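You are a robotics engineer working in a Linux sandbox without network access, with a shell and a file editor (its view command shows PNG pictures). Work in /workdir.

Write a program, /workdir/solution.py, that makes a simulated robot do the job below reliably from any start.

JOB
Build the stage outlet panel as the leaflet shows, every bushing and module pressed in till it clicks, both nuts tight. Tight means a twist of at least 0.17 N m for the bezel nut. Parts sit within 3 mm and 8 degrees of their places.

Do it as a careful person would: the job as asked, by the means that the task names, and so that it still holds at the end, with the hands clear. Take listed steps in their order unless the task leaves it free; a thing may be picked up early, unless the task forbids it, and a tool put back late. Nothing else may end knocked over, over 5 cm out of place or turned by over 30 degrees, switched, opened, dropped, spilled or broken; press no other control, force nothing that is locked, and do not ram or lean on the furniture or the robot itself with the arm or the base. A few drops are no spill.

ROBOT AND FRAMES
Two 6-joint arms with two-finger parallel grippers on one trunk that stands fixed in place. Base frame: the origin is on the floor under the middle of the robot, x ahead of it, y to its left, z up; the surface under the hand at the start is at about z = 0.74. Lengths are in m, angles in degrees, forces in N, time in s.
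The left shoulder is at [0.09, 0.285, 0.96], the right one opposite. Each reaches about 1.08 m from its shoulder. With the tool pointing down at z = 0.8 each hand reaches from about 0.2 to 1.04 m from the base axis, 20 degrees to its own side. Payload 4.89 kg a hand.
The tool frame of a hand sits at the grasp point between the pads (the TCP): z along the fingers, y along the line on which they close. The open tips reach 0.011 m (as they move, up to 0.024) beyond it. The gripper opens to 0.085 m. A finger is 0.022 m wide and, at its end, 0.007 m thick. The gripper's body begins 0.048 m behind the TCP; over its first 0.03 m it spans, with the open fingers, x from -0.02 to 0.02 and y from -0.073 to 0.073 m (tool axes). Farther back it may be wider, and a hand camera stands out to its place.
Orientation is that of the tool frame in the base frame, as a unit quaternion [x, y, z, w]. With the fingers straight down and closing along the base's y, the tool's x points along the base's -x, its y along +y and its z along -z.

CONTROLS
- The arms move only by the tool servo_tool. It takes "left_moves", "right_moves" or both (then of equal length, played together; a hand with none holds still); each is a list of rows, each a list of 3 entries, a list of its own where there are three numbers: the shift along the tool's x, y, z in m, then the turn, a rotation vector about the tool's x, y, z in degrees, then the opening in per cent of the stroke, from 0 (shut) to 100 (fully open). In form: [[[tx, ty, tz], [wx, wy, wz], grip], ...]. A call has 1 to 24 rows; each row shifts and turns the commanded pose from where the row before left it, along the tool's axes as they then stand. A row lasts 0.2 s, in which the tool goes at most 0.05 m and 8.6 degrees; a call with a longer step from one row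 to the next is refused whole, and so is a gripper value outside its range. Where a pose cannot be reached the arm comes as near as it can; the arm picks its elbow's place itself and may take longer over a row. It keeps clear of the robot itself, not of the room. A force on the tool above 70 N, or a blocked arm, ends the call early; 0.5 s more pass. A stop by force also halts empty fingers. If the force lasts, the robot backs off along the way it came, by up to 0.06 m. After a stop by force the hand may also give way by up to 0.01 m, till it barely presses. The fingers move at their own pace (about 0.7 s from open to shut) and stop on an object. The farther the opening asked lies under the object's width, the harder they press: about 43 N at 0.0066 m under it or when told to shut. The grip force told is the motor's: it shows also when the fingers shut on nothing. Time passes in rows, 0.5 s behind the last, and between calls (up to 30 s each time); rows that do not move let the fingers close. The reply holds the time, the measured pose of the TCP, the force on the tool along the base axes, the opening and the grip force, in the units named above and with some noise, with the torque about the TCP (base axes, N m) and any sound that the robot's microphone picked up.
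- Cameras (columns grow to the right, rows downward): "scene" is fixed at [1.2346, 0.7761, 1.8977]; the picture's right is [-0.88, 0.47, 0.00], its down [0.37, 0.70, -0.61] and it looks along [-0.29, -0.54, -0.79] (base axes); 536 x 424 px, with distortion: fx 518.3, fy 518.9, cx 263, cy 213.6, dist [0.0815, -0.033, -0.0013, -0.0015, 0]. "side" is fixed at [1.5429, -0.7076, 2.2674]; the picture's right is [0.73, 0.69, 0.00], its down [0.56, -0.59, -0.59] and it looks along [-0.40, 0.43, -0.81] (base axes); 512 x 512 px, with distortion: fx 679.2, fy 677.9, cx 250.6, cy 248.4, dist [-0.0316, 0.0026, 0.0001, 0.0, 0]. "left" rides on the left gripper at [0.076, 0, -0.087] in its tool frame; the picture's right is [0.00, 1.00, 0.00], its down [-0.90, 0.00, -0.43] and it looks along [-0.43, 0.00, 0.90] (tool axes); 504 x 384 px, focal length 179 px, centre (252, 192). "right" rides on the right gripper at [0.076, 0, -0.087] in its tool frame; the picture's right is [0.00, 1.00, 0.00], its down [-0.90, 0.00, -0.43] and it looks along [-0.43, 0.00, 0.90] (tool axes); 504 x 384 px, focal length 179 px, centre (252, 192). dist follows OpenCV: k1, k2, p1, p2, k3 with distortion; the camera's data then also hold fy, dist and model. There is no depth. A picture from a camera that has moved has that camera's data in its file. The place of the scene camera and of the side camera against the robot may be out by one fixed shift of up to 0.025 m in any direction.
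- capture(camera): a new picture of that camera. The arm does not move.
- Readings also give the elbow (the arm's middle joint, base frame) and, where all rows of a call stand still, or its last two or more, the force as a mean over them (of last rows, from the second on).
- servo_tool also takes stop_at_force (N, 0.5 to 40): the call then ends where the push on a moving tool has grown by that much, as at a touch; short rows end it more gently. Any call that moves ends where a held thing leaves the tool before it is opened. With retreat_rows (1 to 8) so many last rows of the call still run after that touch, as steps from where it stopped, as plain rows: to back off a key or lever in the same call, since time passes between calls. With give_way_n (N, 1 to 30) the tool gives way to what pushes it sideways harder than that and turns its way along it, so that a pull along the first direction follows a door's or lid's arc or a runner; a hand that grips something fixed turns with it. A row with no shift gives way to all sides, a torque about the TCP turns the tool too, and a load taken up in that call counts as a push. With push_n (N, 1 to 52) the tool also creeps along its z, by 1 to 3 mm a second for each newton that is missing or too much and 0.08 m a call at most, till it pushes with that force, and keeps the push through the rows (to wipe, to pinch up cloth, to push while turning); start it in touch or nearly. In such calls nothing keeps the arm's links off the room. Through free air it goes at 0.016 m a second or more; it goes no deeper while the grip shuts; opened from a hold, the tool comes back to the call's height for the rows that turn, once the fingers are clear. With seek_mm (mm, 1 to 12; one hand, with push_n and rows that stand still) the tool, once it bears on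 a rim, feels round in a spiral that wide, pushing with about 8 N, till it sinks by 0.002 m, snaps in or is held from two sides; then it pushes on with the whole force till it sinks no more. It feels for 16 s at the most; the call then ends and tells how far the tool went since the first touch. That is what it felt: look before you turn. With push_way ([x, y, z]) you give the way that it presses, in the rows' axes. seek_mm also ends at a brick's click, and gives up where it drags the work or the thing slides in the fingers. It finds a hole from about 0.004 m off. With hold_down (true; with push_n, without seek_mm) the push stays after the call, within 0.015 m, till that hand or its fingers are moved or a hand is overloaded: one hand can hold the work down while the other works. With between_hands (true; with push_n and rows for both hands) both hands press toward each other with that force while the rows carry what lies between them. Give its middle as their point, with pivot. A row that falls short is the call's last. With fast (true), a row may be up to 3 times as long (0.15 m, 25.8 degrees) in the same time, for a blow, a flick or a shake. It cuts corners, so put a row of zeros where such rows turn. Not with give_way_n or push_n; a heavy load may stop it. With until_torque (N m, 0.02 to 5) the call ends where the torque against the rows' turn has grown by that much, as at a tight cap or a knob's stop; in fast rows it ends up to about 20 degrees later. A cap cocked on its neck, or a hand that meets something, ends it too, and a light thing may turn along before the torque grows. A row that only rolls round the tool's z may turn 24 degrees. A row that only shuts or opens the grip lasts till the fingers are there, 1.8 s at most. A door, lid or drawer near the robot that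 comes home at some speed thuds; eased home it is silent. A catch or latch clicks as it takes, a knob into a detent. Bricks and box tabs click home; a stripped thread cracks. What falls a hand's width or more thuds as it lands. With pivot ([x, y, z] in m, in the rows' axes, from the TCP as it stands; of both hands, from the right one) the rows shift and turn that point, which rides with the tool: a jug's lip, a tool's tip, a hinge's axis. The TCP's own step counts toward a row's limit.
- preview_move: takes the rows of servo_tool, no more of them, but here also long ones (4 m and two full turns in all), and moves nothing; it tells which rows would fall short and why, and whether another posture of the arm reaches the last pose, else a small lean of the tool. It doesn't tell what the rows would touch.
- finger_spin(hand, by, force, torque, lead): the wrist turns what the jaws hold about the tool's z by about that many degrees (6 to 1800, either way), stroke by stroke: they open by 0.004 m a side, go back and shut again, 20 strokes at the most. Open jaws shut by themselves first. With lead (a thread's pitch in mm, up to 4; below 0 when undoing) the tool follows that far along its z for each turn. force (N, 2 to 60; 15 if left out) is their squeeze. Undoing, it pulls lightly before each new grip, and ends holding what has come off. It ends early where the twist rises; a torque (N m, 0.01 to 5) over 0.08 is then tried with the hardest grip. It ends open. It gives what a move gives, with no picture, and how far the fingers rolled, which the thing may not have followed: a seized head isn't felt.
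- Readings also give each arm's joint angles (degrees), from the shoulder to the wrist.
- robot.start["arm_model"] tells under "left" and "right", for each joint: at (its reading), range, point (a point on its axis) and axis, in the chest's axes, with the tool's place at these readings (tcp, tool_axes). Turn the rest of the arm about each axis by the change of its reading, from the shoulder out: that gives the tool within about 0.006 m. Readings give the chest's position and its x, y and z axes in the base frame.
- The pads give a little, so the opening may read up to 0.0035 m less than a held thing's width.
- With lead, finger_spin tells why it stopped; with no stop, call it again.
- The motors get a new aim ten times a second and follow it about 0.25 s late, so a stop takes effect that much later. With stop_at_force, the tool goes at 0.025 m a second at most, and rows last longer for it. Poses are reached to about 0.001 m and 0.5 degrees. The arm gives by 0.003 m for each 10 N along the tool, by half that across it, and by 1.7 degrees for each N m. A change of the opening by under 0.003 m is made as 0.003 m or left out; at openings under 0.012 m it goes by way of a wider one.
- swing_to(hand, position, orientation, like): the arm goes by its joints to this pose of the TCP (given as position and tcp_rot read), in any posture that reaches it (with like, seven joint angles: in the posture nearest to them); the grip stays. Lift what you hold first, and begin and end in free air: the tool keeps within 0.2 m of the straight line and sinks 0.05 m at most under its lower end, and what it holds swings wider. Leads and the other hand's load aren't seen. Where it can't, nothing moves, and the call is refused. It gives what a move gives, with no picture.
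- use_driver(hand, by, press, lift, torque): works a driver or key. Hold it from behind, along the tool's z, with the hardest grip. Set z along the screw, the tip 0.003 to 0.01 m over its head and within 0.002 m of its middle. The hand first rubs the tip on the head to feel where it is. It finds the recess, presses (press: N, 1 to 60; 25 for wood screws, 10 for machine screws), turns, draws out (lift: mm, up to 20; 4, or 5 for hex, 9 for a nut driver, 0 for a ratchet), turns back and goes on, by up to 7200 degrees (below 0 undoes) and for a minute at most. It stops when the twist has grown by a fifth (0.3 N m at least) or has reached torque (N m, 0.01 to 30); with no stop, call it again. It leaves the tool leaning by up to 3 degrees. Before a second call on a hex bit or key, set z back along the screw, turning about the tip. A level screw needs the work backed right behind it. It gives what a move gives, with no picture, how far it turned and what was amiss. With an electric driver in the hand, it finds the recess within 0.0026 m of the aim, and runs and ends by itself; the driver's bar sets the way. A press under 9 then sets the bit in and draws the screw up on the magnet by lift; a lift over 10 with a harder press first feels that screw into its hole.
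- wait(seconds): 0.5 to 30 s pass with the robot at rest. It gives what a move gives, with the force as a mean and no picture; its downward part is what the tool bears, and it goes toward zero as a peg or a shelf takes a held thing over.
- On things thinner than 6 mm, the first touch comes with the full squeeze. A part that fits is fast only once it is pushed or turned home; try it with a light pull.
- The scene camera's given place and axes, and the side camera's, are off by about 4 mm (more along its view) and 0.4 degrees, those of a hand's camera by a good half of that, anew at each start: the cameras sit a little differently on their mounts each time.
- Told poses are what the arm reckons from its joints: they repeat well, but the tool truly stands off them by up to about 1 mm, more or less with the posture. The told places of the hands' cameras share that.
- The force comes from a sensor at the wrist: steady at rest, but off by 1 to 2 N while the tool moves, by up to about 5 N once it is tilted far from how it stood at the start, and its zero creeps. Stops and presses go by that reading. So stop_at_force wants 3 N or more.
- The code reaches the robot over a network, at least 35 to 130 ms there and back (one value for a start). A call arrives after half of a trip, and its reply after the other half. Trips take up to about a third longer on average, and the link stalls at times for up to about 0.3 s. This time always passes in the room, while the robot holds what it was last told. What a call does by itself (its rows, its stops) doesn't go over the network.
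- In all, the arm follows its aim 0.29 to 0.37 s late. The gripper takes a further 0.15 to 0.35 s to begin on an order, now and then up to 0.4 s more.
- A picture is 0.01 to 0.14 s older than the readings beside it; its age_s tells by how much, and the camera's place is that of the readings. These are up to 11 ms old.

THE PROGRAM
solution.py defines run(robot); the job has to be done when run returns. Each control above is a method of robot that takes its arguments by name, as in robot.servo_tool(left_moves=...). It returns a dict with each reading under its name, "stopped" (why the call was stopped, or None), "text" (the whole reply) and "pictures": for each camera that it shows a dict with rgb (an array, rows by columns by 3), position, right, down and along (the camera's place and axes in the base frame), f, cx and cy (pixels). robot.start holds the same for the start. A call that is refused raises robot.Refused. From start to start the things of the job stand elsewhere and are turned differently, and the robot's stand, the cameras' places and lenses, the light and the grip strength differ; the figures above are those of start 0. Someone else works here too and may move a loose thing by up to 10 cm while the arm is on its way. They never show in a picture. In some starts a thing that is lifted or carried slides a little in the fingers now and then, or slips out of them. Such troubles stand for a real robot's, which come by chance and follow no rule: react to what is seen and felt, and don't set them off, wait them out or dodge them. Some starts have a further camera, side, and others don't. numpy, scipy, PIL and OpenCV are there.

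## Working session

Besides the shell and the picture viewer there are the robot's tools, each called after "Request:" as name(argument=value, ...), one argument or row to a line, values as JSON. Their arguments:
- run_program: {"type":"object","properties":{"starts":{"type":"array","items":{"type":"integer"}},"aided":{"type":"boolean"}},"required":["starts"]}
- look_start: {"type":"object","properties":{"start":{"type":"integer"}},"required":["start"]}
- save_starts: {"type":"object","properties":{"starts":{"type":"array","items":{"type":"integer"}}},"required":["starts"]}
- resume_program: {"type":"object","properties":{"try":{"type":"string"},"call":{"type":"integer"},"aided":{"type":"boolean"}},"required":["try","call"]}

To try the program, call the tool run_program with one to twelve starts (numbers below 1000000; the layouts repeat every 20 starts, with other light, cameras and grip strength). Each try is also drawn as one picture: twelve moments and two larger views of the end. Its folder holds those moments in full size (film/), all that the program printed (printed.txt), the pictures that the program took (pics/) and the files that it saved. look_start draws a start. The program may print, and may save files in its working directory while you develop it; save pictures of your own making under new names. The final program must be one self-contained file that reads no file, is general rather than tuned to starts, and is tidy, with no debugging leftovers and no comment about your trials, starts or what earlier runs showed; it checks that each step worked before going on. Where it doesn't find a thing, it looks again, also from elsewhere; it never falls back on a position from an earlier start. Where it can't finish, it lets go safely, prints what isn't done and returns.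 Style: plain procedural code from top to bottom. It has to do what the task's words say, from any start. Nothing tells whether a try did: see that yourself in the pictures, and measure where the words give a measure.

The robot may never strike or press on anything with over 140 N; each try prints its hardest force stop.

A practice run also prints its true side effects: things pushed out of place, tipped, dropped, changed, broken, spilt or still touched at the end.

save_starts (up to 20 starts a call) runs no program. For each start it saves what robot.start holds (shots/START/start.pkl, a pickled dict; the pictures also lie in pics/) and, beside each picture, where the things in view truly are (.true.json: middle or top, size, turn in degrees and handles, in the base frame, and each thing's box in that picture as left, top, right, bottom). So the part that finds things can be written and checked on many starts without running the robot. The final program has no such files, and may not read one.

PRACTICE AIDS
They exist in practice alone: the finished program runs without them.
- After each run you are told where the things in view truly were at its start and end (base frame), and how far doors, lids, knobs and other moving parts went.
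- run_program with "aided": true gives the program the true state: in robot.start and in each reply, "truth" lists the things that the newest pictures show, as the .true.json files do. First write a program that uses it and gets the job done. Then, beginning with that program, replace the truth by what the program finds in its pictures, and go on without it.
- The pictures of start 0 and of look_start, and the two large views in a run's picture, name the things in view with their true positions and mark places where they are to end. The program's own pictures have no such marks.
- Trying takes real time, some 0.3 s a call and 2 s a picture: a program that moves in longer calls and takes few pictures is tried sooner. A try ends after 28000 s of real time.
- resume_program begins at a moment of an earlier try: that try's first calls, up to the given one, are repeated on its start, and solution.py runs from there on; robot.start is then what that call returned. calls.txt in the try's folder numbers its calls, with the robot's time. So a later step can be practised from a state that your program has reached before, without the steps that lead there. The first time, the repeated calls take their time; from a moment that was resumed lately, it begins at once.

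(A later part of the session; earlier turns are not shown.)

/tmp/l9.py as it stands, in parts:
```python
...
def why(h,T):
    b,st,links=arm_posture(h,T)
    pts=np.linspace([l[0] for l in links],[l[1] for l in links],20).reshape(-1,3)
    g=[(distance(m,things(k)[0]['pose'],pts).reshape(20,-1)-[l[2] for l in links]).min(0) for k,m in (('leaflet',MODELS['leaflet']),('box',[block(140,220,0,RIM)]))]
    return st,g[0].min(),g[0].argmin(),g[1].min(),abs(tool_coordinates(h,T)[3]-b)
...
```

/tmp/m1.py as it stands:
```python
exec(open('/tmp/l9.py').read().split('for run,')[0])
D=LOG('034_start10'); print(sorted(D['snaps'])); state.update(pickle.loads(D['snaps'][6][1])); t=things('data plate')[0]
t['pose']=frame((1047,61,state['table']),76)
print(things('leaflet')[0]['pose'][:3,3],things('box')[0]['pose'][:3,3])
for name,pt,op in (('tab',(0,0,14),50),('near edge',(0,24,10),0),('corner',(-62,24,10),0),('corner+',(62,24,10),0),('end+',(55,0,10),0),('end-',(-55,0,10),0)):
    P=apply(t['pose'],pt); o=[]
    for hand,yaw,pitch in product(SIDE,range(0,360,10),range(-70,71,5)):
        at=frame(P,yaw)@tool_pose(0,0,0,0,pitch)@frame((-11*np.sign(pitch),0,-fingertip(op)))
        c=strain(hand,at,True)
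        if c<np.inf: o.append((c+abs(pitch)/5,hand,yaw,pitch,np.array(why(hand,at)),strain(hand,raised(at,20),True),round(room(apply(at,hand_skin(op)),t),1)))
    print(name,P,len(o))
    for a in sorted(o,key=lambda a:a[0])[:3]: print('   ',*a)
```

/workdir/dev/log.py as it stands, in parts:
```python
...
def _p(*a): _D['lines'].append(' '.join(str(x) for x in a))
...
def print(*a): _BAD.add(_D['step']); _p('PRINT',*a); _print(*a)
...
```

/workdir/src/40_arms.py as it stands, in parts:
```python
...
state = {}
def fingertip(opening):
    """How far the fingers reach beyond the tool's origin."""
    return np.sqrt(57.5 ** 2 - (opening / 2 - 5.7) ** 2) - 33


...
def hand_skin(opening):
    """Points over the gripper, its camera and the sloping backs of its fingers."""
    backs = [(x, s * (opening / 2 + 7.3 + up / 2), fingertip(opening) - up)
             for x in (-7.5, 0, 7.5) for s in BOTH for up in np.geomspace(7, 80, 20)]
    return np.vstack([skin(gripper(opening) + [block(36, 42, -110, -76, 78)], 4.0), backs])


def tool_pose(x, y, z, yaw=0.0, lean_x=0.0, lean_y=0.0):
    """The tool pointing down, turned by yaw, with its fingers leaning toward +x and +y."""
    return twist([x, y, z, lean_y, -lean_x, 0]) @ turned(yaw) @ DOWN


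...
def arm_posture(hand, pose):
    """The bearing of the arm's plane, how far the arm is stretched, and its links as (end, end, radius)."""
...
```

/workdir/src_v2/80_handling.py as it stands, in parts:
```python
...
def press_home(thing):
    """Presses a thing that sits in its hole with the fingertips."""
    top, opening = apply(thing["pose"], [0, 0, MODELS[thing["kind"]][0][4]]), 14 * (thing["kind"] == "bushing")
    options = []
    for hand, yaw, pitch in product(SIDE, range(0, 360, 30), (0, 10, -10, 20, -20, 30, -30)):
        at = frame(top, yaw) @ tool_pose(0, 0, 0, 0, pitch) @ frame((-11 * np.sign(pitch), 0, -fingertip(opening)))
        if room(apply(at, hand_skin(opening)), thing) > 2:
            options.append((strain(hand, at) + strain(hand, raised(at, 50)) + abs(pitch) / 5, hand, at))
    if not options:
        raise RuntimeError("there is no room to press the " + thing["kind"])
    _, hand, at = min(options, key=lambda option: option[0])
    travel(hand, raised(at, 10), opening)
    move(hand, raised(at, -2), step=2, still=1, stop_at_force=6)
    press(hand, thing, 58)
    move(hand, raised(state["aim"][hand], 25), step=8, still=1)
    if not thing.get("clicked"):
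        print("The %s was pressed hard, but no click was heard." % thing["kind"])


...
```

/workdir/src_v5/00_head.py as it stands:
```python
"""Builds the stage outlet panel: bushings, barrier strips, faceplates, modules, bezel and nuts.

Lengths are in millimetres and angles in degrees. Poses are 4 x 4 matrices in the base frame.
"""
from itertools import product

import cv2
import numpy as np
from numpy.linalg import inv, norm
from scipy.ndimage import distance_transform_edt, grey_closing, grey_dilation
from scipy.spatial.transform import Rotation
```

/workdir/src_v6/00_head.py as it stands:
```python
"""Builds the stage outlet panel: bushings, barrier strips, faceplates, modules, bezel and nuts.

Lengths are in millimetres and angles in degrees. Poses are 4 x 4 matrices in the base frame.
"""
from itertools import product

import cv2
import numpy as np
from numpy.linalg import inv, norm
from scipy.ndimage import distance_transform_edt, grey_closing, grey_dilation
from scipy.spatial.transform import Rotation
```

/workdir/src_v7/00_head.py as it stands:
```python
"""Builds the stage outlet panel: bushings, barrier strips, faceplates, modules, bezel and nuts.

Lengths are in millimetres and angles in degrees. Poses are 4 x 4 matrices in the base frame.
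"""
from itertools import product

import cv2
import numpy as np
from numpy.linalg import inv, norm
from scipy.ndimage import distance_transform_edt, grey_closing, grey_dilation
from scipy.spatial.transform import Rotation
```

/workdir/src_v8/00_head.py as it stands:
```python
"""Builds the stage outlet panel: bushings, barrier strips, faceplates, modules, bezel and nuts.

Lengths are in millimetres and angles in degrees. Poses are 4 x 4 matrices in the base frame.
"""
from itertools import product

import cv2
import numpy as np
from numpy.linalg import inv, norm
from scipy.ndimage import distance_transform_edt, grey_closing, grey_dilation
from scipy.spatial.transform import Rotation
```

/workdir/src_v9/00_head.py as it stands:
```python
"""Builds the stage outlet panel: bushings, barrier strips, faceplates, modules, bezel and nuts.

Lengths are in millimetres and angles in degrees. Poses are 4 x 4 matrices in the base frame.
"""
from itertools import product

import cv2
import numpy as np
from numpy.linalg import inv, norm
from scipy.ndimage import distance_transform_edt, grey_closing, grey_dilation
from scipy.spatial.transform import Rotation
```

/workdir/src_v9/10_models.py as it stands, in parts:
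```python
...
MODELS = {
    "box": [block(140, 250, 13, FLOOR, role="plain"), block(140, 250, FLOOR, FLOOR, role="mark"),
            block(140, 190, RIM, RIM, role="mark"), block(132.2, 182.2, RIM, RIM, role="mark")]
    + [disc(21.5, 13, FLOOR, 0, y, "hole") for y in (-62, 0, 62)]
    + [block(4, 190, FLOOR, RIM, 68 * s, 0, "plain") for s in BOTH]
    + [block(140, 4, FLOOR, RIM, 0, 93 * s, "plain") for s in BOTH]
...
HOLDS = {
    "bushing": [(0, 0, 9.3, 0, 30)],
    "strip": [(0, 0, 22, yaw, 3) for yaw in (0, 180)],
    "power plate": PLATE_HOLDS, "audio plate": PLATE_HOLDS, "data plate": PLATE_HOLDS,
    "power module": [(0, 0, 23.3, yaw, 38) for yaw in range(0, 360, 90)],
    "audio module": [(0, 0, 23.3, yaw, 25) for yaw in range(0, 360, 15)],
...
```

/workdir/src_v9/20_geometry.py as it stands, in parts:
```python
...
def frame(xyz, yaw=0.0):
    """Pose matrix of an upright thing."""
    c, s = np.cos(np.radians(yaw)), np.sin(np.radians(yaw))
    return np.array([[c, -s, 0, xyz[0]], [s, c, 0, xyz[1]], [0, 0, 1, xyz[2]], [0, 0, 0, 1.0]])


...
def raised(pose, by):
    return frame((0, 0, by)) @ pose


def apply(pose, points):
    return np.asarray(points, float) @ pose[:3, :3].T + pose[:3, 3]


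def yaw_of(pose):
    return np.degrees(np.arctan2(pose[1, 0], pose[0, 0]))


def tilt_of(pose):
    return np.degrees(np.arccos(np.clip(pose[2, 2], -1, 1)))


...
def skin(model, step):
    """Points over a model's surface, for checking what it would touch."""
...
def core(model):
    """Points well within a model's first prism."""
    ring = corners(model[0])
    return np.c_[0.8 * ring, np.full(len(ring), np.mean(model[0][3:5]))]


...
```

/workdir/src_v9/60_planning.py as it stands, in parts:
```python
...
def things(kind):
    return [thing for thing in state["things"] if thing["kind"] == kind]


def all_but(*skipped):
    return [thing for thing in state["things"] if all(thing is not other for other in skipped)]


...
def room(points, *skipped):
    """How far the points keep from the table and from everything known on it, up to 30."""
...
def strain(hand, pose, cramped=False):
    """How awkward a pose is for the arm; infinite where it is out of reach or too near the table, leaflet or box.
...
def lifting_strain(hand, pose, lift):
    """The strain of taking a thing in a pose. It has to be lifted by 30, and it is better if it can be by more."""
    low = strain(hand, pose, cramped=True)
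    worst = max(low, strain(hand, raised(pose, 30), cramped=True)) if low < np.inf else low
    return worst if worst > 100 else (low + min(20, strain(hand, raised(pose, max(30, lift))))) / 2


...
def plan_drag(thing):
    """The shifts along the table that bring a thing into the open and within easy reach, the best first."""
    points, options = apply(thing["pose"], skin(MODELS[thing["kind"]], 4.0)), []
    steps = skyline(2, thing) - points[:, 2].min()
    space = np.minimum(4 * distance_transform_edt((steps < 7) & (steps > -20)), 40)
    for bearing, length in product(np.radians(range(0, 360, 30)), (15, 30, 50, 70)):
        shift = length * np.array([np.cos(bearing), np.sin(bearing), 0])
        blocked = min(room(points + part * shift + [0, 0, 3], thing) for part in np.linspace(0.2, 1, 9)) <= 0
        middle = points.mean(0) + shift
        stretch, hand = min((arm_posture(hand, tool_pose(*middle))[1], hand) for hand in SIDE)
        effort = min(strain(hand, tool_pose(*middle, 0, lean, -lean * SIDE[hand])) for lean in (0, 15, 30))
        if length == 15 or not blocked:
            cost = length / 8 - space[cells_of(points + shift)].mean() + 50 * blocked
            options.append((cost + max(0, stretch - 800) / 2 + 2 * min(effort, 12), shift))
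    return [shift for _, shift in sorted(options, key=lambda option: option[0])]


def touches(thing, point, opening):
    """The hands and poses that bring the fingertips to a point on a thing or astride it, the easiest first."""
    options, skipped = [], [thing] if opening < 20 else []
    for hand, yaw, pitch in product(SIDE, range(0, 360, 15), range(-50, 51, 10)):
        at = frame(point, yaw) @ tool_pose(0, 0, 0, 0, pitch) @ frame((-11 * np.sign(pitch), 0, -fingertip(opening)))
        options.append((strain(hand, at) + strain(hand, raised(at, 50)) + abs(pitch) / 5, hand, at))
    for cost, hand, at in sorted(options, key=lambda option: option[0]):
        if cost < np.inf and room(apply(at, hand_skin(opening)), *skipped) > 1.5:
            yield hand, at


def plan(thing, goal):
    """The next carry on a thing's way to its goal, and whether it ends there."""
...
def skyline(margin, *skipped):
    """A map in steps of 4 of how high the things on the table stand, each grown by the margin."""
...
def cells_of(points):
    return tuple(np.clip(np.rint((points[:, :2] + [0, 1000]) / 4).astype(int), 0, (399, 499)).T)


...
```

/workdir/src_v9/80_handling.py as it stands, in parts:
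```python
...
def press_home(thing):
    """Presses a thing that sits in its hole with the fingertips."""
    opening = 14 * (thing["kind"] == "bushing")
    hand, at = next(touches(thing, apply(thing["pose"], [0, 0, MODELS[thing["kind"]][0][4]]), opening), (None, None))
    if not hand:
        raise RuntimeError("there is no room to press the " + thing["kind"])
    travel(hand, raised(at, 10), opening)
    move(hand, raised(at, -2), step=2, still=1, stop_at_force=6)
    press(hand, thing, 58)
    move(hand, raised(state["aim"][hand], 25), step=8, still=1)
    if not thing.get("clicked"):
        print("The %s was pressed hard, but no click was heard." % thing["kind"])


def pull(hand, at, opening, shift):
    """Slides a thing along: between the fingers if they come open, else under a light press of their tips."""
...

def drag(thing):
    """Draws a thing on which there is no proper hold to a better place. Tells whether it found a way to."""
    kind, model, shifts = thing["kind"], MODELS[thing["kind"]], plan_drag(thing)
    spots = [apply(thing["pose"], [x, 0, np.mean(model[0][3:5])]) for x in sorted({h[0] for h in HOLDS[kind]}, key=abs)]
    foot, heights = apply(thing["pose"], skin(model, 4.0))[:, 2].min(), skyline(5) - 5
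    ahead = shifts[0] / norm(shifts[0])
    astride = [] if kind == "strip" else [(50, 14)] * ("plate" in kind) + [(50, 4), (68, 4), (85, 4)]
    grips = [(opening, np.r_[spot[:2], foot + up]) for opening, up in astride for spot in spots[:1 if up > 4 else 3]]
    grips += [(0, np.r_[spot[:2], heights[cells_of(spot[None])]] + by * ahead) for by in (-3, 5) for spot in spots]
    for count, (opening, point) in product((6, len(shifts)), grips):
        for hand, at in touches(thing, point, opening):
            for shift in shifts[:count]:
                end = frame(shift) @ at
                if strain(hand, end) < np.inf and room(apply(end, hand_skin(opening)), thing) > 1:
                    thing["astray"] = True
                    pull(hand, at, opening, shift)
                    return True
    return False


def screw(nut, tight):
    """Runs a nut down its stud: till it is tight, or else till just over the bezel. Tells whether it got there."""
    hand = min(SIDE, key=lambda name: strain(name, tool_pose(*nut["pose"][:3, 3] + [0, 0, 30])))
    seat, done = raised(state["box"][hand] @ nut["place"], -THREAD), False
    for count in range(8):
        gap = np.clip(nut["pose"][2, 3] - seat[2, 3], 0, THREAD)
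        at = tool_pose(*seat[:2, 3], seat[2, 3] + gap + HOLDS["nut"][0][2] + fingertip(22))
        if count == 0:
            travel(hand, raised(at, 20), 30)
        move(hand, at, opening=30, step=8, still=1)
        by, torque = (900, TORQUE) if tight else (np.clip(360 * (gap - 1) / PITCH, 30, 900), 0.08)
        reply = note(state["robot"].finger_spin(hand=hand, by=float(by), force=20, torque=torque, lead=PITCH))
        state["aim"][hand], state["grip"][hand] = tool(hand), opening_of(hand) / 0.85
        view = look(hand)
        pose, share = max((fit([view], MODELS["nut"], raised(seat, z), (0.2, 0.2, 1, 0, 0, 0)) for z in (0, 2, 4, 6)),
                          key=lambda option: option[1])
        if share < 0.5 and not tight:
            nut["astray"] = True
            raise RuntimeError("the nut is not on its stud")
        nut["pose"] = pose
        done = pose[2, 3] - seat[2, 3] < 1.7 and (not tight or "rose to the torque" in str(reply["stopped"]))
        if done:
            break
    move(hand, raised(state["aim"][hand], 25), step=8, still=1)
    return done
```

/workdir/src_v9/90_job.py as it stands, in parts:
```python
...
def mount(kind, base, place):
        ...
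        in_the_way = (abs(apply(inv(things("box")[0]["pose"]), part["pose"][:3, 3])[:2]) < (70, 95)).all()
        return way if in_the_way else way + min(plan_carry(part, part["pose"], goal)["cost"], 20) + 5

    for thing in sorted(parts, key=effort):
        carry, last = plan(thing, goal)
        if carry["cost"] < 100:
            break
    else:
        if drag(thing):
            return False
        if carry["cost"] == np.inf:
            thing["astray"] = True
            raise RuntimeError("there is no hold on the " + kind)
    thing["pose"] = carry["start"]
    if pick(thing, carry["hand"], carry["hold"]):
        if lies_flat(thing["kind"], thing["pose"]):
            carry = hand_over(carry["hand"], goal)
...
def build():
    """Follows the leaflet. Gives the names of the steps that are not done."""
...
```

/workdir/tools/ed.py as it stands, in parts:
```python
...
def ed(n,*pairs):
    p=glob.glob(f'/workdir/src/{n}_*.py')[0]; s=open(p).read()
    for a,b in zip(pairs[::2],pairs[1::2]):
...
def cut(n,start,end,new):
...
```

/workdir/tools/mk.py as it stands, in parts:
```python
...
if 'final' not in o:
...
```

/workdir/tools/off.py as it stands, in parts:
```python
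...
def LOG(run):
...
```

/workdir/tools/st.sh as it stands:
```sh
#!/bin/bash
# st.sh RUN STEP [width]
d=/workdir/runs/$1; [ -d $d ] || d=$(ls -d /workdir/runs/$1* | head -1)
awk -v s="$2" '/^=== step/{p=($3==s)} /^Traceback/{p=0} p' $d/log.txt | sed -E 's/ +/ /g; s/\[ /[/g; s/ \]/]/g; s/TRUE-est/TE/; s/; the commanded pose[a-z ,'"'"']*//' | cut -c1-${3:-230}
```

```bash
cd /workdir && sed -i "s/print(sorted(D\['snaps'\])); //" /tmp/m1.py; python3 /tmp/m1.py
```

```text
[630.  -2. 745.] [865.22  -0.33 739.3 ]
tab [1047.     61.    753.44] 0
near edge [1023.71   66.81  749.44] 0
corner [1008.71    6.65  749.44] 0
corner+ [1038.71  126.96  749.44] 4
    136.49463752184582 left 120 -60 [794.2    8.57   6.   144.74 117.62] 129.88522934212736 10.0
    136.49463752184582 left 300 60 [794.2    8.57   6.   144.74  62.38] 129.88522934212736 -13.5
    179.52902894681523 left 120 -55 [793.68   2.41   7.   140.15 118.4 ] 172.5036606631079 10.0
end+ [1060.31  114.37  749.44] 0
end- [1033.69    7.63  749.44] 0
```

```bash
cd /workdir && cat > /tmp/m2.py <<'E'
exec(open('/tmp/l9.py').read().split('for run,')[0])
D=LOG('034_start10'); state.update(pickle.loads(D['snaps'][6][1])); state['things']=things('box')+things('leaflet')
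def far(y,pm,cr):
    best=(0,)
    for yaw,pitch in product(range(-130,40,10),range(20,pm+1,5)):
        x=best[0] or 960
        while True:
            at=frame((x+4,y,state['table']+10),yaw)@tool_pose(0,0,0,0,pitch)@frame((-11*np.sign(pitch),0,-fingertip(0)))
            if strain('left',at,cr)<np.inf: x+=4; best=(x,yaw,pitch,np.array(why('left',at)))
            else: break
    return best
for y in (0,30,60,90,120,160,200,260,320,400):
    print(y,*[far(y,pm,cr) for pm,cr in ((50,0),(80,0),(80,1))])
E
python3 /tmp/m2.py; grep -n "leant\|LEANT" -r runs/*/printed.txt | head
```

```text
0 (976, -30, 40, array([759.98,  14.86,   6.  ,  40.22,  15.51])) (976, -30, 40, array([759.98,  14.86,   6.  ,  40.22,  15.51])) (988, -30, 40, array([771.06,   0.37,   6.  ,  37.34,  15.72]))
30 (988, -30, 40, array([759.19,  13.95,   6.  ,  40.14,  17.71])) (988, -30, 40, array([759.19,  13.95,   6.  ,  40.14,  17.71])) (1000, -30, 40, array([770.45,  -1.12,   6.  ,  38.06,  17.88]))
60 (1000, -20, 40, array([758.95,  13.09,   6.  ,  39.18,   8.  ])) (1000, -20, 40, array([758.95,  13.09,   6.  ,  39.18,   8.  ])) (1012, -20, 40, array([770.24,  -1.87,   6.  ,  37.18,   8.17]))
90 (1008, -20, 40, array([755.93,  14.73,   6.  ,  46.89,  10.13])) (1008, -20, 40, array([755.93,  14.73,   6.  ,  46.89,  10.13])) (1024, -70, 65, array([809.39,   3.76,   5.  , 134.28,  71.71]))
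120 (1016, -20, 40, array([754.01,  14.82,   6.  ,  60.52,  12.26])) (1028, -70, 60, array([804.2 ,  12.96,   6.  , 156.26,  72.93])) (1052, -60, 55, array([808.27,  -0.83,   6.  , 133.98,  61.13]))
160 (1032, -70, 50, array([805.41,  18.16,   7.  , 183.82,  73.75])) (1056, -60, 55, array([805.32,  19.09,   6.  , 169.63,  63.71])) (1080, -50, 55, array([811.89,   8.96,   5.  , 148.37,  52.35]))
200 (1076, -50, 50, array([804.85,  21.94,   7.  , 180.27,  54.19])) (1096, -40, 55, array([807.29,  15.88,   6.  , 159.73,  43.3 ])) (1108, -30, 55, array([808.27,   0.62,   5.  , 131.52,  31.32]))
260 (1108, -30, 50, array([804.32,  26.33,   7.  , 184.07,  34.75])) (1120, -20, 55, array([804.76,  14.29,   6.  , 155.46,  23.1 ])) (1124, -20, 55, array([808.74,  14.66,   6.  , 155.48,  23.09]))
320 (1128, -10, 50, array([807.87,  25.32,   6.  , 179.34,  14.49])) (1128, -20, 55, array([807.38,  44.21,  10.  , 210.68,  27.05])) (1136, -10, 55, array([811.2 ,  27.5 ,   6.  , 177.8 ,  14.69]))
400 (1132, 0, 50, array([807.61,  45.28,  10.  , 220.68,   7.5 ])) (1132, 0, 50, array([807.61,  45.28,  10.  , 220.68,   7.5 ])) (1140, -10, 55, array([811.84,  64.76,  10.  , 251.78,  19.95]))
```

```bash
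cd /workdir && cat /tmp/l8.py | head -20; ls -d runs/*/log.pkl | sed 's/runs.//; s/.log.pkl//' | tr '\n' ' '; cat dev/log.py
```

```text
exec(open('/workdir/tools/off.py').read())
best={}
for d in sorted(glob.glob('runs/*/log.pkl')):
    run=d.split('/')[1]
    if 20<=int(run[:3])<=31:
        if '=== step 0' in open(d[:-3]+'txt').read(3000): best[int(run.split('start')[1])%20]=run
places={'bushing':(0,0,8),'strip':(0,31,16),'data plate':(0,62,50),'audio plate':(0,0,50),'power plate':(0,-62,50),'audio module':(36,14,38),'data module':(36,62,38),'power module':(36,-62,38),'bezel':(0,0,60),'nut':(0,-110,76)}
for k in sorted(best)[int(sys.argv[1])::2]:
    D=LOG(best[k]); state.update(pickle.loads(D['snaps'][1][1])); out=[]
    for kind in ['bushing','strip','data plate','audio plate','power plate','audio module','data module','power module','bezel','nut']:
        for t in things(kind):
            if 'module' in kind or kind=='bushing':
                if t['pose'][0,3]<900: continue
            c,last=plan(t,things('box')[0]['pose']@frame(places[kind]))
            if c['cost']>7 or not last:
                s=f"{kind}{t['pose'][:2,3].round()} {c['cost']:.1f}{'' if last else ' via'}"
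                if c['cost']<np.inf:
                    v=viewpoint(c['hand'],c['start']@c['hold'][0],t,40); s+=f" v{strain(c['hand'],v):.0f}"
                out.append(s)
        state['things']=all_but(*things(kind))
006_start0 007_start0 009_start0 010_start0 011_start0 012_start1 012_start10 012_start2 012_start3 012_start4 012_start5 012_start6 012_start7 012_start8 012_start9 013_start0 014_start0 015_start0 016_start1 016_start7 017_start7 018_start1 018_start10 018_start11 018_start2 018_start3 018_start7 018_start8 018_start9 019_start8 020_start12 020_start13 020_start15 020_start16 021_start0 021_start14 021_start17 021_start18 021_start19 021_start2 021_start4 021_start5 021_start6 021_start9 022_start14 022_start18 022_start4 022_start5 023_start12 023_start13 023_start15 023_start16 023_start18 023_start7 024_start20 024_start21 024_start22 024_start23 024_start24 024_start25 024_start26 024_start27 024_start28 024_start29 024_start30 024_start31 025_start32 025_start33 025_start34 025_start35 025_start36 025_start37 025_start38 025_start39 026_start34 027_start18 027_start33 027_start34 027_start35 027_start36 027_start37 027_start38 027_start39 028_start39 029_start40 029_start41 029_start42 029_start43 030_start40 030_start41 030_start42 030_start43 031_start44 031_start45 031_start46 031_start47 032_start47 033_start44 033_start45 033_start46 034_start10 034_start11 034_start15 034_start2 034_start7 034_start8 035_start2 036_start45 

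# ================= development logging (not part of the final program)
import pickle as _pk, time as _time, traceback as _tb, sys as _sys, base64 as _b64, zlib as _zl
np.set_printoptions(precision=1,suppress=True,linewidth=200)
_D={'n':0,'views':[],'log':[],'snaps':{},'lines':[],'step':0}
_NAMES={'cable bushing':'bushing','barrier strip':'strip','power faceplate':'power plate','audio faceplate':'audio plate','data faceplate':'data plate','panel bezel':'bezel','bezel nut':'nut'}
def _p(*a): _D['lines'].append(' '.join(str(x) for x in a))
def _ps(T): return f"{T[:3,3]} y{yaw_of(T):.1f} t{tilt_of(T):.1f}"
def _six(T): return np.r_[T[:3,3],Rotation.from_matrix(T[:3,:3]).as_rotvec(degrees=True)]
def _truth(kind,pose):
    h=max(p[4] for p in MODELS[kind])/2; c=apply(pose,[0,0,h])
    ts=[t for t in state['readings'].get('truth') or [] if _NAMES.get(t['name'],t['name'])==kind]
    if not ts: return ''
    t=min(ts,key=lambda t:norm(np.array(t['centre'])*1000-c))
    return f" TRUE-est {np.array(t['centre'])*1000-c} yaw {t['yaw']-(0 if kind=='strip' else 90)} tilt {t['tilt']}"
_note=note
def note(r):
    _D['n']+=1; _D['log'].append({k:v for k,v in r.items() if k!='pictures'}|{'n':_D['n']})
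    _note(r)
    if 'leant on' in r['text']: _BAD.add(_D['step']); _p('LEANT',_D['n'],[l for l in r['text'].split('\n') if 'leant' in l][0])
    if 'fingers rolled' in r['text']: _line('SPIN',state['active'])
    return r
_KNOWN=('t:','left_','right_','chest','left joints allow','right joints allow')
def _line(tag,hand):
    r=state['readings']; extra=[l for l in r['text'].split('\n') if not l.startswith(_KNOWN)]
    q=tool_coordinates(hand,tool(hand)); e=q-tool_coordinates(hand,state['aim'][hand]); held=state['held']
    _p(f"  #{_D['n']} t{r['t']} {tag} {hand[0]} {q} e{e[:3]} F{force_on(hand)} T{r[hand+'_wrist_torque']} op {opening_of(hand):.1f}/{r[hand+'_grip_force']}",*extra,_truth(held['kind'],tool(hand)@held['in hand']) if held else '')
_move=move
def move(hand,*a,**k):
    o=_move(hand,*a,**k); _line(_sys._getframe(1).f_code.co_name,hand); return o
_look=look; _IMG={}; _BAD=set()
def look(hand):
    v=_look(hand); v['n']=_D['n']; _IMG[v['n']]=(_D['step'],v['rgb'])
    _D['views'].append({k:v[k] for k in ('hand','told','pose','f','tool','opening','n')}|{'truth':state['readings'].get('truth'),'things':[dict(t) for t in state['things']],'held':state['held'] and dict(state['held'])})
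    return v
_fit=fit
def fit(views,model,pose,*a,**k):
    T,q=_fit(views,model,pose,*a,**k); kind=([n for n in MODELS if MODELS[n] is model]+['?'])[0]
    who=_sys._getframe(1).f_code.co_name
    if who=='recognise' or (who=='check_hold' and len(a)>2): return T,q
    _p(f"    fit/{who} {kind} {[v.get('n') for v in views]} {_ps(T)} d{_six(inv(pose)@T)} q{q:.2f}"+(_truth(kind,T) if kind!='?' else ''))
    _D.setdefault('fits',[]).append((who,kind,[v.get('n') for v in views],pose,T,q))
    return T,q
_plan=plan
def plan(thing,*a,**k):
    t0=_time.time(); o=_plan(thing,*a,**k); c=o[0]; h=c.get('hand')
    _p(f"PLAN {thing['kind']} at {_ps(thing['pose'])} cost {c['cost']:.1f} {h} last {o[1]} ({_time.time()-t0:.1f}s)",*([f"w{c['hold'][1]}",tool_coordinates(h,c['start']@c['hold'][0]),tool_coordinates(h,c['end']@c['hold'][0])] if h else []))
    return o
_recognise=recognise
def recognise(views,thing,seed,last):
    t0=_time.time(); s,T=_recognise(views,thing,seed,last)
    _p(f"RECOG {thing['kind']} {[v.get('n') for v in views]} seed {_ps(seed)} -> {_ps(T)} score {s:.2f} ({_time.time()-t0:.1f}s)"+_truth(thing['kind'],T))
    _D.setdefault('recog',[]).append(([v.get('n') for v in views],[i for i,t in enumerate(state['things']) if t is thing][0],seed,T,s)); _D.setdefault("lasts",[]).append(last)
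    return s,T
_check_hold=check_hold
def check_hold(hand,*a):
    t=state['held']; b=t['in hand']; v=_check_hold(hand,*a); m=MODELS[t['kind']]; d=middle_of(m,t['pose'])-middle_of(m,v['tool']@b)
    if norm(d)>1.2: _p(f"SLID {t['kind']} [{v['n']}] by {d} rot {_six(t['in hand']@inv(b))[3:]}"+_truth(t['kind'],t['pose']))
    return v
_print=print
def print(*a): _BAD.add(_D['step']); _p('PRINT',*a); _print(*a)
_persist=persist
def persist(step,*a):
    if step is withdraw: return _persist(step,*a)
    if step is not survey: _D['step']+=1
    if _D['step']<_D.get('from',0): return True
    if _D['step']>_LAST: raise KeyboardInterrupt
    _D['snaps'][_D['step']]=(_D['n'],_pk.dumps(_state()))
    _p(f"=== step {_D['step']} {a[0] if step is mount else step.__name__} at call {_D['n']} real {_time.time()-_D['t0']:.0f}s")
    return _persist(step,*a)
def _state(): return {k:v for k,v in state.items() if k not in('robot','readings','costs')}
_search=search
def search(thing):
    _D['snaps'][f"n{_D['n']}"]=(_D['n'],_pk.dumps(_state()),_D['step']); _p(f"SEARCH {thing['kind']} from {_ps(thing['pose'])} at n{_D['n']}")
    _D['searches']=_D.get('searches',[])+[_D['step']]
    if _D['searches'].count(_D['step'])>_MAXSEARCH: raise KeyboardInterrupt
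    return _search(thing)
_MAXSEARCH=4
_run=run
def run(robot):
    _D['t0']=_time.time()
    try:
        if _RESUME:
            _D['from'],_D['n'],s=_pk.loads(_zl.decompress(_b64.b64decode(_RESUME)))
            state.update(_pk.loads(s)); state.update(robot=robot,readings=dict(robot.start),costs={})
            (globals().get('experiment') or build)()
        else: _run(robot)
    except KeyboardInterrupt: _print('cut at step',_D['step'])
    except Exception as e:
        _p(_tb.format_exc()); _print('EXC',repr(e),'step',_D['step'])
    _p(f"END real {_time.time()-_D['t0']:.0f}s")
    open('log.txt','w').write('\n'.join(_D['lines'])+'\n'); _D['state']=_state()
    _pk.dump(_D,open('log.pkl','wb'))
    keep=[]
    for st in sorted(_BAD|{_D.get('from',-1)},key=lambda st:-sum(s==st for s,_ in _IMG.values())): keep+=[n for n,(s,_) in _IMG.items() if s==st][:70]
    _pk.dump({n:cv2.imencode('.jpg',_IMG[n][1],[cv2.IMWRITE_JPEG_QUALITY,98,cv2.IMWRITE_JPEG_SAMPLING_FACTOR,cv2.IMWRITE_JPEG_SAMPLING_FACTOR_444])[1] for n in keep[:160]},open('img.pkl','wb'))
_drag=drag
def drag(t):
    _p('DRAG',t['kind']); return _drag(t)
```

```bash
cd /workdir && cat tools/ed.py; cat > /tmp/e1.py <<'E'
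exec(open('/workdir/tools/ed.py').read())
ed(60,'''        middle = points.mean(0) + shift
        stretch, hand = min((arm_posture(hand, tool_pose(*middle))[1], hand) for hand in SIDE)
        effort = min(strain(hand, tool_pose(*middle, 0, lean, -lean * SIDE[hand])) for lean in (0, 15, 30))
        if length == 15 or not blocked:
            cost = length / 8 - space[cells_of(points + shift)].mean() + 50 * blocked
            options.append((cost + max(0, stretch - 800) / 2 + 2 * min(effort, 12), shift))
''','''        effort = min(strain(hand, tool_pose(*points.mean(0) + shift, 0, lean, -lean * SIDE[hand]), np.inf)
                     for hand in SIDE for lean in (0, 15, 30))
        if length == 15 or not blocked:
            cost = length / 8 - space[cells_of(points + shift)].mean() + 50 * blocked
            options.append((cost + 2 * min(effort, 12) + effort / 15, shift))
''',
'''    """The hands and poses that bring the fingertips to a point on a thing or astride it, the easiest first."""''',
'''    """The costs, hands and poses that bring the fingertips to a point on a thing or astride it, the easiest first."""''',
'''range(0, 360, 15), range(-50, 51, 10)):''','''range(0, 360, 15), range(-60, 61, 10)):''',
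'''strain(hand, at) + strain(hand, raised(at, 50)) + abs(pitch) / 5, hand, at''','''lifting_strain(hand, at, 50) + abs(pitch) / 10, hand, at''',
'''            yield hand, at''','''            yield cost, hand, at''')
ed(80,'''    hand, at = next(touches(thing, apply(thing["pose"], [0, 0, MODELS[thing["kind"]][0][4]]), opening), (None, None))
''','''    top = apply(thing["pose"], [0, 0, MODELS[thing["kind"]][0][4]])
    _, hand, at = next(touches(thing, top, opening), (np.inf, None, None))
''')
cut(80,'def drag(thing):','def screw(','''def drag(thing, bound):
    """Draws a thing that has no proper hold to a better place. Tells whether there was a way within the bound."""
    kind, model, shifts = thing["kind"], MODELS[thing["kind"]], plan_drag(thing)
    spots = [apply(thing["pose"], [x, 0, np.mean(model[0][3:5])]) for x in sorted({h[0] for h in HOLDS[kind]}, key=abs)]
    foot, heights = apply(thing["pose"], skin(model, 4.0))[:, 2].min(), skyline(5) - 5
    ahead = shifts[0] / norm(shifts[0])
    astride = [] if kind == "strip" else [(50, 14)] * ("plate" in kind) + [(50, 4), (68, 4), (85, 4)]
    grips = [(opening, np.r_[spot[:2], foot + up]) for opening, up in astride for spot in spots[:1 if up > 4 else 3]]
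    grips += [(0, np.r_[spot[:2], heights[cells_of(spot[None])]] + by * ahead) for by in (-3, 5) for spot in spots]
    if "plate" in kind or kind == "bezel":
        grips += [(0, np.r_[spot[:2], heights[cells_of(spot[None])]]) for spot in apply(thing["pose"], core(model))]
    ways = [(opening, *touch) for opening, point in grips for touch in islice(touches(thing, point, opening), 30)]
    for limit, count in product((100, 135, 170, 210), (6, len(shifts))):
        for (opening, cost, hand, at), shift in product(ways, shifts[:count]):
            end = frame(shift) @ at
            if cost < min(limit, bound) and strain(hand, end, cramped=True) < max(cost, 100):
                if room(apply(end, hand_skin(opening)), thing) > 1:
                    thing["astray"] = True
                    pull(hand, at, opening, shift)
                    return True
    return False


''')
ed(90,'if drag(thing):','if drag(thing, carry["cost"]):')
E
python3 /tmp/e1.py; sed -i "s/def drag(t):/def drag(t,*a):/; s/return _drag(t)/return _drag(t,*a)/" dev/log.py; grep -n "def drag" -A28 src/80_handling.py | tail -8
```

```text
import glob
def ed(n,*pairs):
    p=glob.glob(f'/workdir/src/{n}_*.py')[0]; s=open(p).read()
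    for a,b in zip(pairs[::2],pairs[1::2]):
        assert s.count(a)==1,(n,s.count(a),a)
        s=s.replace(a,b)
    open(p,'w').write(s)
def cut(n,start,end,new):
    p=glob.glob(f'/workdir/src/{n}_*.py')[0]; s=open(p).read(); i=s.index(start); j=s.index(end,i)
    open(p,'w').write(s[:i]+new+s[j:])
217-
218-
219-def screw(nut, tight):
220-    """Runs a nut down its stud: till it is tight, or else till just over the bezel. Tells whether it got there."""
221-    hand = min(SIDE, key=lambda name: strain(name, tool_pose(*nut["pose"][:3, 3] + [0, 0, 30])))
222-    seat, done = raised(state["box"][hand] @ nut["place"], -THREAD), False
223-    for count in range(8):
224-        gap = np.clip(nut["pose"][2, 3] - seat[2, 3], 0, THREAD)
```

```bash
cd /workdir && sed -i 's/from itertools import product/from itertools import islice, product/' src/00_head.py && cat > /tmp/m3.py <<'E'
exec(open('/tmp/l9.py').read().split('for run,')[0])
places={'bushing':(0,0,8),'strip':(0,31,16),'data plate':(0,62,50),'audio plate':(0,0,50),'power plate':(0,-62,50),'audio module':(36,14,38),'data module':(36,62,38),'power module':(36,-62,38),'bezel':(0,0,60),'nut':(0,-110,76)}
def trial(t,say=print):
    global pull
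    out=[]
    def pull(h,at,op,sh):
        out.append(f"[{h[0]} op{op} lean{180-tilt_of(at):.0f} s{strain(h,at,True):.0f} {sh[:2].round()}]"); t['pose']=frame(sh)@t['pose']
    for _ in range(5):
        state['costs']={}
        c,l=plan(t,things('box')[0]['pose']@frame(places[t['kind']]))
        if c['cost']<100 or not drag(t,c['cost']): break
    return c['cost'],' '.join(out)
if __name__=='__main__' and len(sys.argv)==1:
  for run,step,kind,x,new in (('034_start10',6,'data plate',1009,(1047,61,76)),('024_start28',6,'data plate',1005,None),('024_start30',6,'data plate',1009,None),('024_start22',19,'nut',1078,None)):
    D=LOG(run); state.update(pickle.loads(D['snaps'][step][1])); t=min(things(kind),key=lambda t:abs(t['pose'][0,3]-x))
    if new: t['pose']=frame((*new[:2],state['table']),new[2])
    t0=time.time(); print(run,kind,t['pose'][:2,3],*trial(t),round(time.time()-t0))
E
python3 /tmp/m3.py
```

```text
034_start10 data plate [1047.   61.] 4.474868889965761 [l op0 lean60 s146 [-61.  35.]] [l op50 lean40 s7 [ 0. 50.]] 10
024_start28 data plate [1004.73  108.7 ] 8.580508949824761 [l op50 lean40 s3 [-7. 13.]] 6
024_start30 data plate [1009.42  117.97] 14.264183078659954 [l op0 lean40 s2 [25. 43.]] 6
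024_start22 nut [1078.59 -298.64] 160.78221477533936  10
```

```bash
cd /workdir && cat > /tmp/m4.py <<'E'
import sys
exec(open('/tmp/m3.py').read())
best={}
for d in sorted(glob.glob('runs/*/log.pkl')):
    run=d.split('/')[1]
    if 20<=int(run[:3])<=31:
        if '=== step 0' in open(d[:-3]+'txt').read(3000): best[int(run.split('start')[1])%20]=run
rng=np.random.default_rng(int(sys.argv[1]))
for k in sorted(best)[int(sys.argv[1])::2]:
    D=LOG(best[k]); state.update(pickle.loads(D['snaps'][1][1]))
    for kind in ['bushing','strip','data plate','audio plate','power plate','audio module','data module','power module','bezel','nut']:
        for t in things(kind):
            P=t['pose']
            if P[0,3]<930 or kind=='strip': continue
            n=0
            while n<4:
                a=rng.uniform(0,6.28); r=rng.uniform(50,100)
                Q=frame(P[:3,3]+[r*np.cos(a),r*np.sin(a),0],yaw_of(P)+rng.uniform(-25,25))
                if room(apply(raised(Q,6),skin(MODELS[kind],4.0)),t)<5: continue
                n+=1; t['pose']=Q; c,o=trial(t); t['pose']=P
                print('FAIL' if c==np.inf else 'cramp' if c>100 else 'ok',k,kind,P[:2,3].round(),Q[:2,3].round(),round(yaw_of(Q)),o,flush=True)
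        state['things']=all_but(*things(kind))
E
(python3 /tmp/m4.py 0 > /tmp/m4_0.txt 2>&1 &  python3 /tmp/m4.py 1 > /tmp/m4_1.txt 2>&1; wait); cat /tmp/m4_?.txt | cut -d' ' -f1 | sort | uniq -c; grep -v ^ok -h /tmp/m4_?.txt
```

```text
Still running in the background as job /tmp/bash_jobs.1000/70f311fd4ad9 (pid 5147).
```

```bash
cat /tmp/bash_jobs.1000/70f311fd4ad9/stdout; grep -h "^ok.*op" /tmp/m4_?.txt | cut -c1-170 | head -30
```

```text
      7 FAIL
      3 cramp
    226 ok
FAIL 0 nut [1055. -343.] [1143. -387.] -24 
cramp 2 nut [1078. -299.] [1109. -363.] 16 
FAIL 2 nut [1078. -299.] [1146. -295.] -21 
cramp 4 nut [1044. -295.] [1136. -320.] 12 
FAIL 8 data plate [1005.  109.] [1040.   49.] 26 [l op0 lean40 s139 [ 0. 15.]] [l op0 lean30 s8 [ -8. -13.]] [l op0 lean30 s5 [ 8. 13.]] [l op0 lean30 s8 [ -8. -13.]] [l op0 lean30 s5 [ 8. 13.]]
FAIL 8 data plate [1005.  109.] [1094.  105.] 34 
FAIL 8 data plate [1005.  109.] [1044.   49.] 59 
FAIL 10 data plate [1009.  118.] [1028.   42.] 22 
cramp 10 nut [1063. -281.] [1119. -235.] -5 
FAIL 1 nut [1079. -351.] [1153. -332.] -2 
ok 10 data plate [1009.  118.] [1070.  180.] 25 [l op0 lean40 s6 [-13.   7.]] [l op50 lean50 s5 [-13.  -8.]]
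ok 10 data plate [1009.  118.] [1066.   97.] 37 [l op0 lean40 s124 [-13.  -8.]] [l op0 lean40 s3 [ 0. 30.]] [l op0 lean40 s2 [ 0. 50.]]
ok 10 data plate [1009.  118.] [1067.  127.] 55 [l op0 lean50 s126 [ 0. 50.]] [l op0 lean50 s5 [ 0. 15.]] [l op0 lean50 s10 [ 8. 13.]] [l op50 lean50 s8 [ 8. 13.]]
ok 12 data plate [994. 187.] [1039.  112.] -18 [l op0 lean30 s2 [-35.  61.]]
ok 12 data plate [994. 187.] [1072.  139.] -43 [l op0 lean40 s4 [-61.  35.]]
ok 7 data plate [1013.  133.] [1081.  118.] -25 [l op0 lean60 s4 [-35.  61.]]
ok 7 data plate [1013.  133.] [1045.   87.] -3 [l op0 lean30 s3 [15. 26.]] [l op0 lean40 s3 [ 0. 70.]]
ok 7 data plate [1013.  133.] [1050.   75.] 9 [l op0 lean40 s4 [ 0. 15.]] [l op0 lean40 s3 [ 8. 13.]] [l op0 lean40 s4 [ 0. 70.]]
```

```bash
cd /workdir && sed -i 's/^_MAXSEARCH=4/_MAXSEARCH=9/' dev/log.py && python3 tools/mk.py last=6 && wc -l solution.py
```

```text
1909 solution.py
```

Request:
run_program(
  starts=[50],
  aided=true,
)

```text
start 50: the program ran to its end; ended at 499 s after 235 calls; force stops 0; side effects: none; picture: runs/038_start50/film.png
truly, at the start (base frame, m): barrier strip middle [0.935, -0.275, 0.765], turned 90.0 degrees; barrier strip middle [0.895, -0.275, 0.765], turned 90.0 degrees; power faceplate middle [0.991, 0.271, 0.751], turned 65.0 degrees; audio faceplate middle [0.886, 0.417, 0.751], turned 105.0 degrees; data faceplate middle [1.01, 0.117, 0.751], turned 126.0 degrees; panel bezel middle [0.744, -0.309, 0.745], turned 82.0 degrees; cable bushing middle [0.729, -0.066, 0.749], turned 95.0 degrees; cable bushing middle [0.744, -0.014, 0.749], turned 80.0 degrees; cable bushing middle [0.764, 0.123, 0.749], turned 76.0 degrees; power module middle [0.84, 0.202, 0.756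], turned 101.0 degrees; power module middle [0.691, 0.157, 0.756], turned 51.0 degrees; audio module middle [0.753, 0.234, 0.756], turned 109.0 degrees; audio module middle [0.75, 0.287, 0.756], turned 76.0 degrees; audio module middle [0.771, 0.176, 0.756], turned 97.0 degrees; audio module middle [0.68, 0.242, 0.756], turned 80.0 degrees; data module middle [0.772, 0.375, 0.756], turned 74.0 degrees
truly, at the end (base frame, m): barrier strip middle [0.865, -0.031, 0.776], turned 0.0 degrees; barrier strip middle [0.864, 0.031, 0.776], turned 0.0 degrees; power faceplate middle [0.991, 0.271, 0.751], turned 65.0 degrees; audio faceplate middle [0.886, 0.417, 0.751], turned 105.0 degrees; data faceplate middle [0.865, 0.062, 0.801], turned 90.0 degrees; panel bezel middle [0.744, -0.309, 0.745], turned 82.0 degrees; cable bushing middle [0.865, -0.062, 0.757], turned -174.0 degrees; cable bushing middle [0.865, 0.0, 0.757], turned 71.0 degrees; cable bushing middle [0.865, 0.062, 0.757], turned -14.0 degrees; power module middle [0.84, 0.202, 0.756], turned 101.0 degrees; power module middle [0.691, 0.157, 0.756], turned 51.0 degrees; audio module middle [0.753, 0.234, 0.756], turned 109.0 degrees; audio module middle [0.75, 0.287, 0.756], turned 76.0 degrees; audio module middle [0.771, 0.176, 0.756], turned 97.0 degrees; audio module middle [0.68, 0.242, 0.756], turned 80.0 degrees; data module middle [0.772, 0.375, 0.756], turned 74.0 degrees
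Trying again: the bushing slipped out of the fingers.
cut at step 7
```

```bash
cd /workdir && bash tools/st.sh 038_start50 6 190 | grep -E "PLAN|DRAG|pull|RECOG|PRINT|LEANT"
```

```text
PLAN data plate at [1010.5 117.3 739.2] y36.0 t0.0 cost 191.1 left last True (0.4s) w7.5 [1002. 128.8 775.5 126. 27.3 -37.6] [865.2 77.2 825.3 90. -0. -46.5]
DRAG data plate
 #200 t418.0 pull l [1006.8 118.8 776.5 -14.8 38.5 -10.2] e[1.3 0.2 0.] F[-2.4 1.8 1.5] T[-0.13, -0.12, -0.09] op 50.8/0.2 
 #201 t420.0 pull l [1006.6 119. 777. -14.7 38.5 -10.1] e[1.1 0.4 0.5] F[-0.9 1.6 2.8] T[-0.15, -0.22, -0.08] op 8.0/45.1 
 #202 t421.9 pull l [1008.1 134. 778.1 -14.8 38.5 -10.2] e[1.5 0. -0.9] F[-1.9 1.1 0.4] T[-0.07, -0.1, -0.04] op 8.0/44.7 
 #203 t423.7 pull l [1008. 133.9 778.7 -14.8 38.5 -10.2] e[1.4 -0.1 -0.3] F[-2.2 1.2 1.2] T[-0.09, -0.13, -0.05] op 50.5/0.2 
 #204 t425.7 pull l [1008.9 133.7 813.2 -14.8 38.5 -10.2] e[0.9 -0.2 -0.5] F[-1.6 2.1 0.3] T[-0.19, -0.15, -0.15] op 50.5/0.1 
RECOG data plate [212, 214, 216] seed [1006.5 135.3 739.2] y74.0 t0.0 -> [1006.1 134.6 739.6] y75.5 t0.4 score 1.15 (17.3s) TE [-0.2 0.5 -0.1] yaw 75.0 tilt 0
PLAN data plate at [1006.2 134.5 739.6] y75.5 t0.0 cost 5.6 left last True (0.0s) w7.5 [998.1 136.6 777.7 -14.5 30. -7.8] [865.2 71.2 827.1 -90. -0. -31.]
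```

```bash
cd /workdir && cat > dev/x8.py <<'E'

def experiment():
    t=things('data plate')[0]; t['pose']=frame((1006.1,134.6,739.6),75.5); t['astray']=False
    end=frame((1036,112,749.5),120)@tool_pose(0,0,0,0,-60)@frame((11,0,-fingertip(0)))
    P=apply(t['pose'],(25,23,10)); sh=np.r_[np.array([1036,112])-P[:2],0]
    at=frame(-sh)@end; _p('X',strain('left',at,True),strain('left',end,True))
    pull('left',at,0,sh); t['astray']=True
    build()
E
python3 tools/mk.py resume=038_start50:n204 last=6 extra=dev/x8.py
```

```text
resume at call 204
```

Request:
resume_program(
  try="038_start50",
  call=204,
  aided=true,
)

```text
start 50: the program ran to its end; ended at 662 s after 74 calls; force stops 0; side effects: none; picture: runs/039_start50/film.png
truly, at the start (base frame, m): barrier strip middle [0.935, -0.275, 0.765], turned 90.0 degrees; barrier strip middle [0.895, -0.275, 0.765], turned 90.0 degrees; power faceplate middle [0.991, 0.271, 0.751], turned 65.0 degrees; audio faceplate middle [0.886, 0.417, 0.751], turned 105.0 degrees; data faceplate middle [1.01, 0.117, 0.751], turned 126.0 degrees; panel bezel middle [0.744, -0.309, 0.745], turned 82.0 degrees; cable bushing middle [0.729, -0.066, 0.749], turned 95.0 degrees; cable bushing middle [0.744, -0.014, 0.749], turned 80.0 degrees; cable bushing middle [0.764, 0.123, 0.749], turned 76.0 degrees; power module middle [0.84, 0.202, 0.756], turned 101.0 degrees; power module middle [0.691, 0.157, 0.756], turned 51.0 degrees; audio module middle [0.753, 0.234, 0.756], turned 109.0 degrees; audio module middle [0.75, 0.287, 0.756], turned 76.0 degrees; audio module middle [0.771, 0.176, 0.756], turned 97.0 degrees; audio module middle [0.68, 0.242, 0.756], turned 80.0 degrees; data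 module middle [0.772, 0.375, 0.756], turned 74.0 degrees
truly, at the end (base frame, m): barrier strip middle [0.865, -0.031, 0.776], turned 0.0 degrees; barrier strip middle [0.864, 0.031, 0.776], turned 0.0 degrees; power faceplate middle [0.991, 0.271, 0.751], turned 65.0 degrees; audio faceplate middle [0.886, 0.417, 0.751], turned 105.0 degrees; data faceplate middle [0.865, 0.062, 0.801], turned 90.0 degrees; panel bezel middle [0.744, -0.309, 0.745], turned 82.0 degrees; cable bushing middle [0.865, -0.062, 0.757], turned -174.0 degrees; cable bushing middle [0.865, 0.0, 0.757], turned 71.0 degrees; cable bushing middle [0.865, 0.062, 0.757], turned -14.0 degrees; power module middle [0.84, 0.202, 0.756], turned 101.0 degrees; power module middle [0.691, 0.157, 0.756], turned 51.0 degrees; audio module middle [0.753, 0.234, 0.756], turned 109.0 degrees; audio module middle [0.75, 0.287, 0.756], turned 76.0 degrees; audio module middle [0.771, 0.176, 0.756], turned 97.0 degrees; audio module middle [0.68, 0.242, 0.756], turned 80.0 degrees; data module middle [0.772, 0.375, 0.756], turned 74.0 degrees
An arm has brushed against something.
cut at step 7
```

```bash
cd /workdir && cut -c1-200 runs/039_start50/log.txt | grep -E "^X|PLAN|DRAG|pull|RECOG|PRINT|LEANT"; grep -A2 LEANT runs/039_start50/log.txt | cut -c1-300
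```

```text
X 2.6941567988696944 165.70000494572912
  #207 t435.7 pull l [983.  177.9 770.9 120.2  30.  -52. ] e[0. 0. 0.] F[-0.2  2.4  2.3] T[-0.04, 0.02, -0.02] op 0.0/33.5 stopped in row 7 (left hand): the force on the tool changed by as much as was
PRINT An arm has brushed against something.
LEANT 208 the left upper arm leant on something, up to 5 N
  #208 t439.7 pull l [1027.9  125.9  770.8  120.2   29.9  -51.9] e[-1.   0.6  1.4] F[-2.9  3.6  4.5] T[-0.08, -0.03, 0.03] op 0.0/34.4 the left upper arm leant on something, up to 5 N 
  #209 t441.7 pull l [1027.3  126.2  806.3  120.2   30.1  -51.9] e[-0.6  0.3  0.5] F[-0.6  1.7  0.6] T[-0.01, 0.04, -0.04] op 0.0/33.7 
RECOG data plate [217, 219, 222] seed [1042.1   82.6  739.2] y62.0 t0.0 -> [1042.5   82.   739.5] y60.7 t0.5 score 1.09 (18.2s) TRUE-est [-0.6  0.1  0. ] yaw 61.0 tilt 0
PLAN data plate at [1042.6   81.9  739.5] y60.7 t0.0 cost inf None last True (0.3s)
DRAG data plate
  #225 t510.6 pull l [988.   48.5 774.7 149.9  34.6 -20.1] e[0. 0. 0.] F[-2.1  2.   2.2] T[-0.16, -0.15, -0.03] op 0.0/34.8 stopped in row 8 (left hand): the force on the tool changed by as much as wa
  #226 t513.0 pull l [987.8  77.8 774.5 149.8  34.7 -20.3] e[-0.2 -0.7  1.3] F[-1.7 -0.5  4.2] T[-0.11, -0.16, 0.02] op 0.0/35.0 
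  #227 t515.0 pull l [987.7  78.3 808.7 149.9  34.4 -20. ] e[-0.1  0.5 -0.8] F[-1.9  1.3  0.2] T[-0.09, -0.15, -0.02] op 0.0/25.8 
RECOG data plate [236, 239, 242] seed [1042.6  111.9  739.2] y58.0 t0.0 -> [1042.4  111.2  739.5] y60.3 t0.4 score 1.10 (16.1s) TRUE-est [-0.4 -0.1  0. ] yaw 60.0 tilt 0
PLAN data plate at [1042.4  111.1  739.5] y60.3 t0.0 cost inf None last True (0.3s)
DRAG data plate
  #244 t578.1 pull l [1041.3  184.7  770.7  119.8   30.   -52.1] e[0. 0. 0.] F[-1.3  2.1  2.8] T[0.05, 0.03, 0.04] op 0.0/34.9 stopped in row 8 (left hand): the force on the tool changed by as much as
  #245 t581.3 pull l [998.4 209.7 770.8 119.9  30.2 -52. ] e[ 0.4 -0.   1.6] F[0.6 1.8 5. ] T[-0.13, -0.08, 0.02] op 0.0/34.9 
  #246 t583.3 pull l [998.1 209.9 806.3 120.   30.1 -51.9] e[-0.3  0.2  0.5] F[-1.9  2.1  0.4] T[-0.06, -0.08, 0.06] op 0.0/36.4 
RECOG data plate [255, 257, 259] seed [1000.4  137.1  739.2] y62.0 t0.0 -> [1000.1  136.4  739.4] y60.9 t0.4 score 1.10 (18.5s) TRUE-est [-0.1 -0.4  0.1] yaw 61.0 tilt 0
PLAN data plate at [1000.1  136.4  739.4] y60.9 t0.0 cost 5.4 left last True (0.0s) w7.5 [992.9 140.4 777.5 -29.1  27.1 -15.1] [865.2  71.2 827.1 -90.   -0.  -31. ]
LEANT 208 the left upper arm leant on something, up to 5 N
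  #208 t439.7 pull l [1027.9  125.9  770.8  120.2   29.9  -51.9] e[-1.   0.6  1.4] F[-2.9  3.6  4.5] T[-0.08, -0.03, 0.03] op 0.0/34.4 the left upper arm leant on something, up to 5 N 
  #209 t441.7 pull l [1027.3  126.2  806.3  120.2   30.1  -51.9] e[-0.6  0.3  0.5] F[-0.6  1.7  0.6] T[-0.01, 0.04, -0.04] op 0.0/33.7 
```

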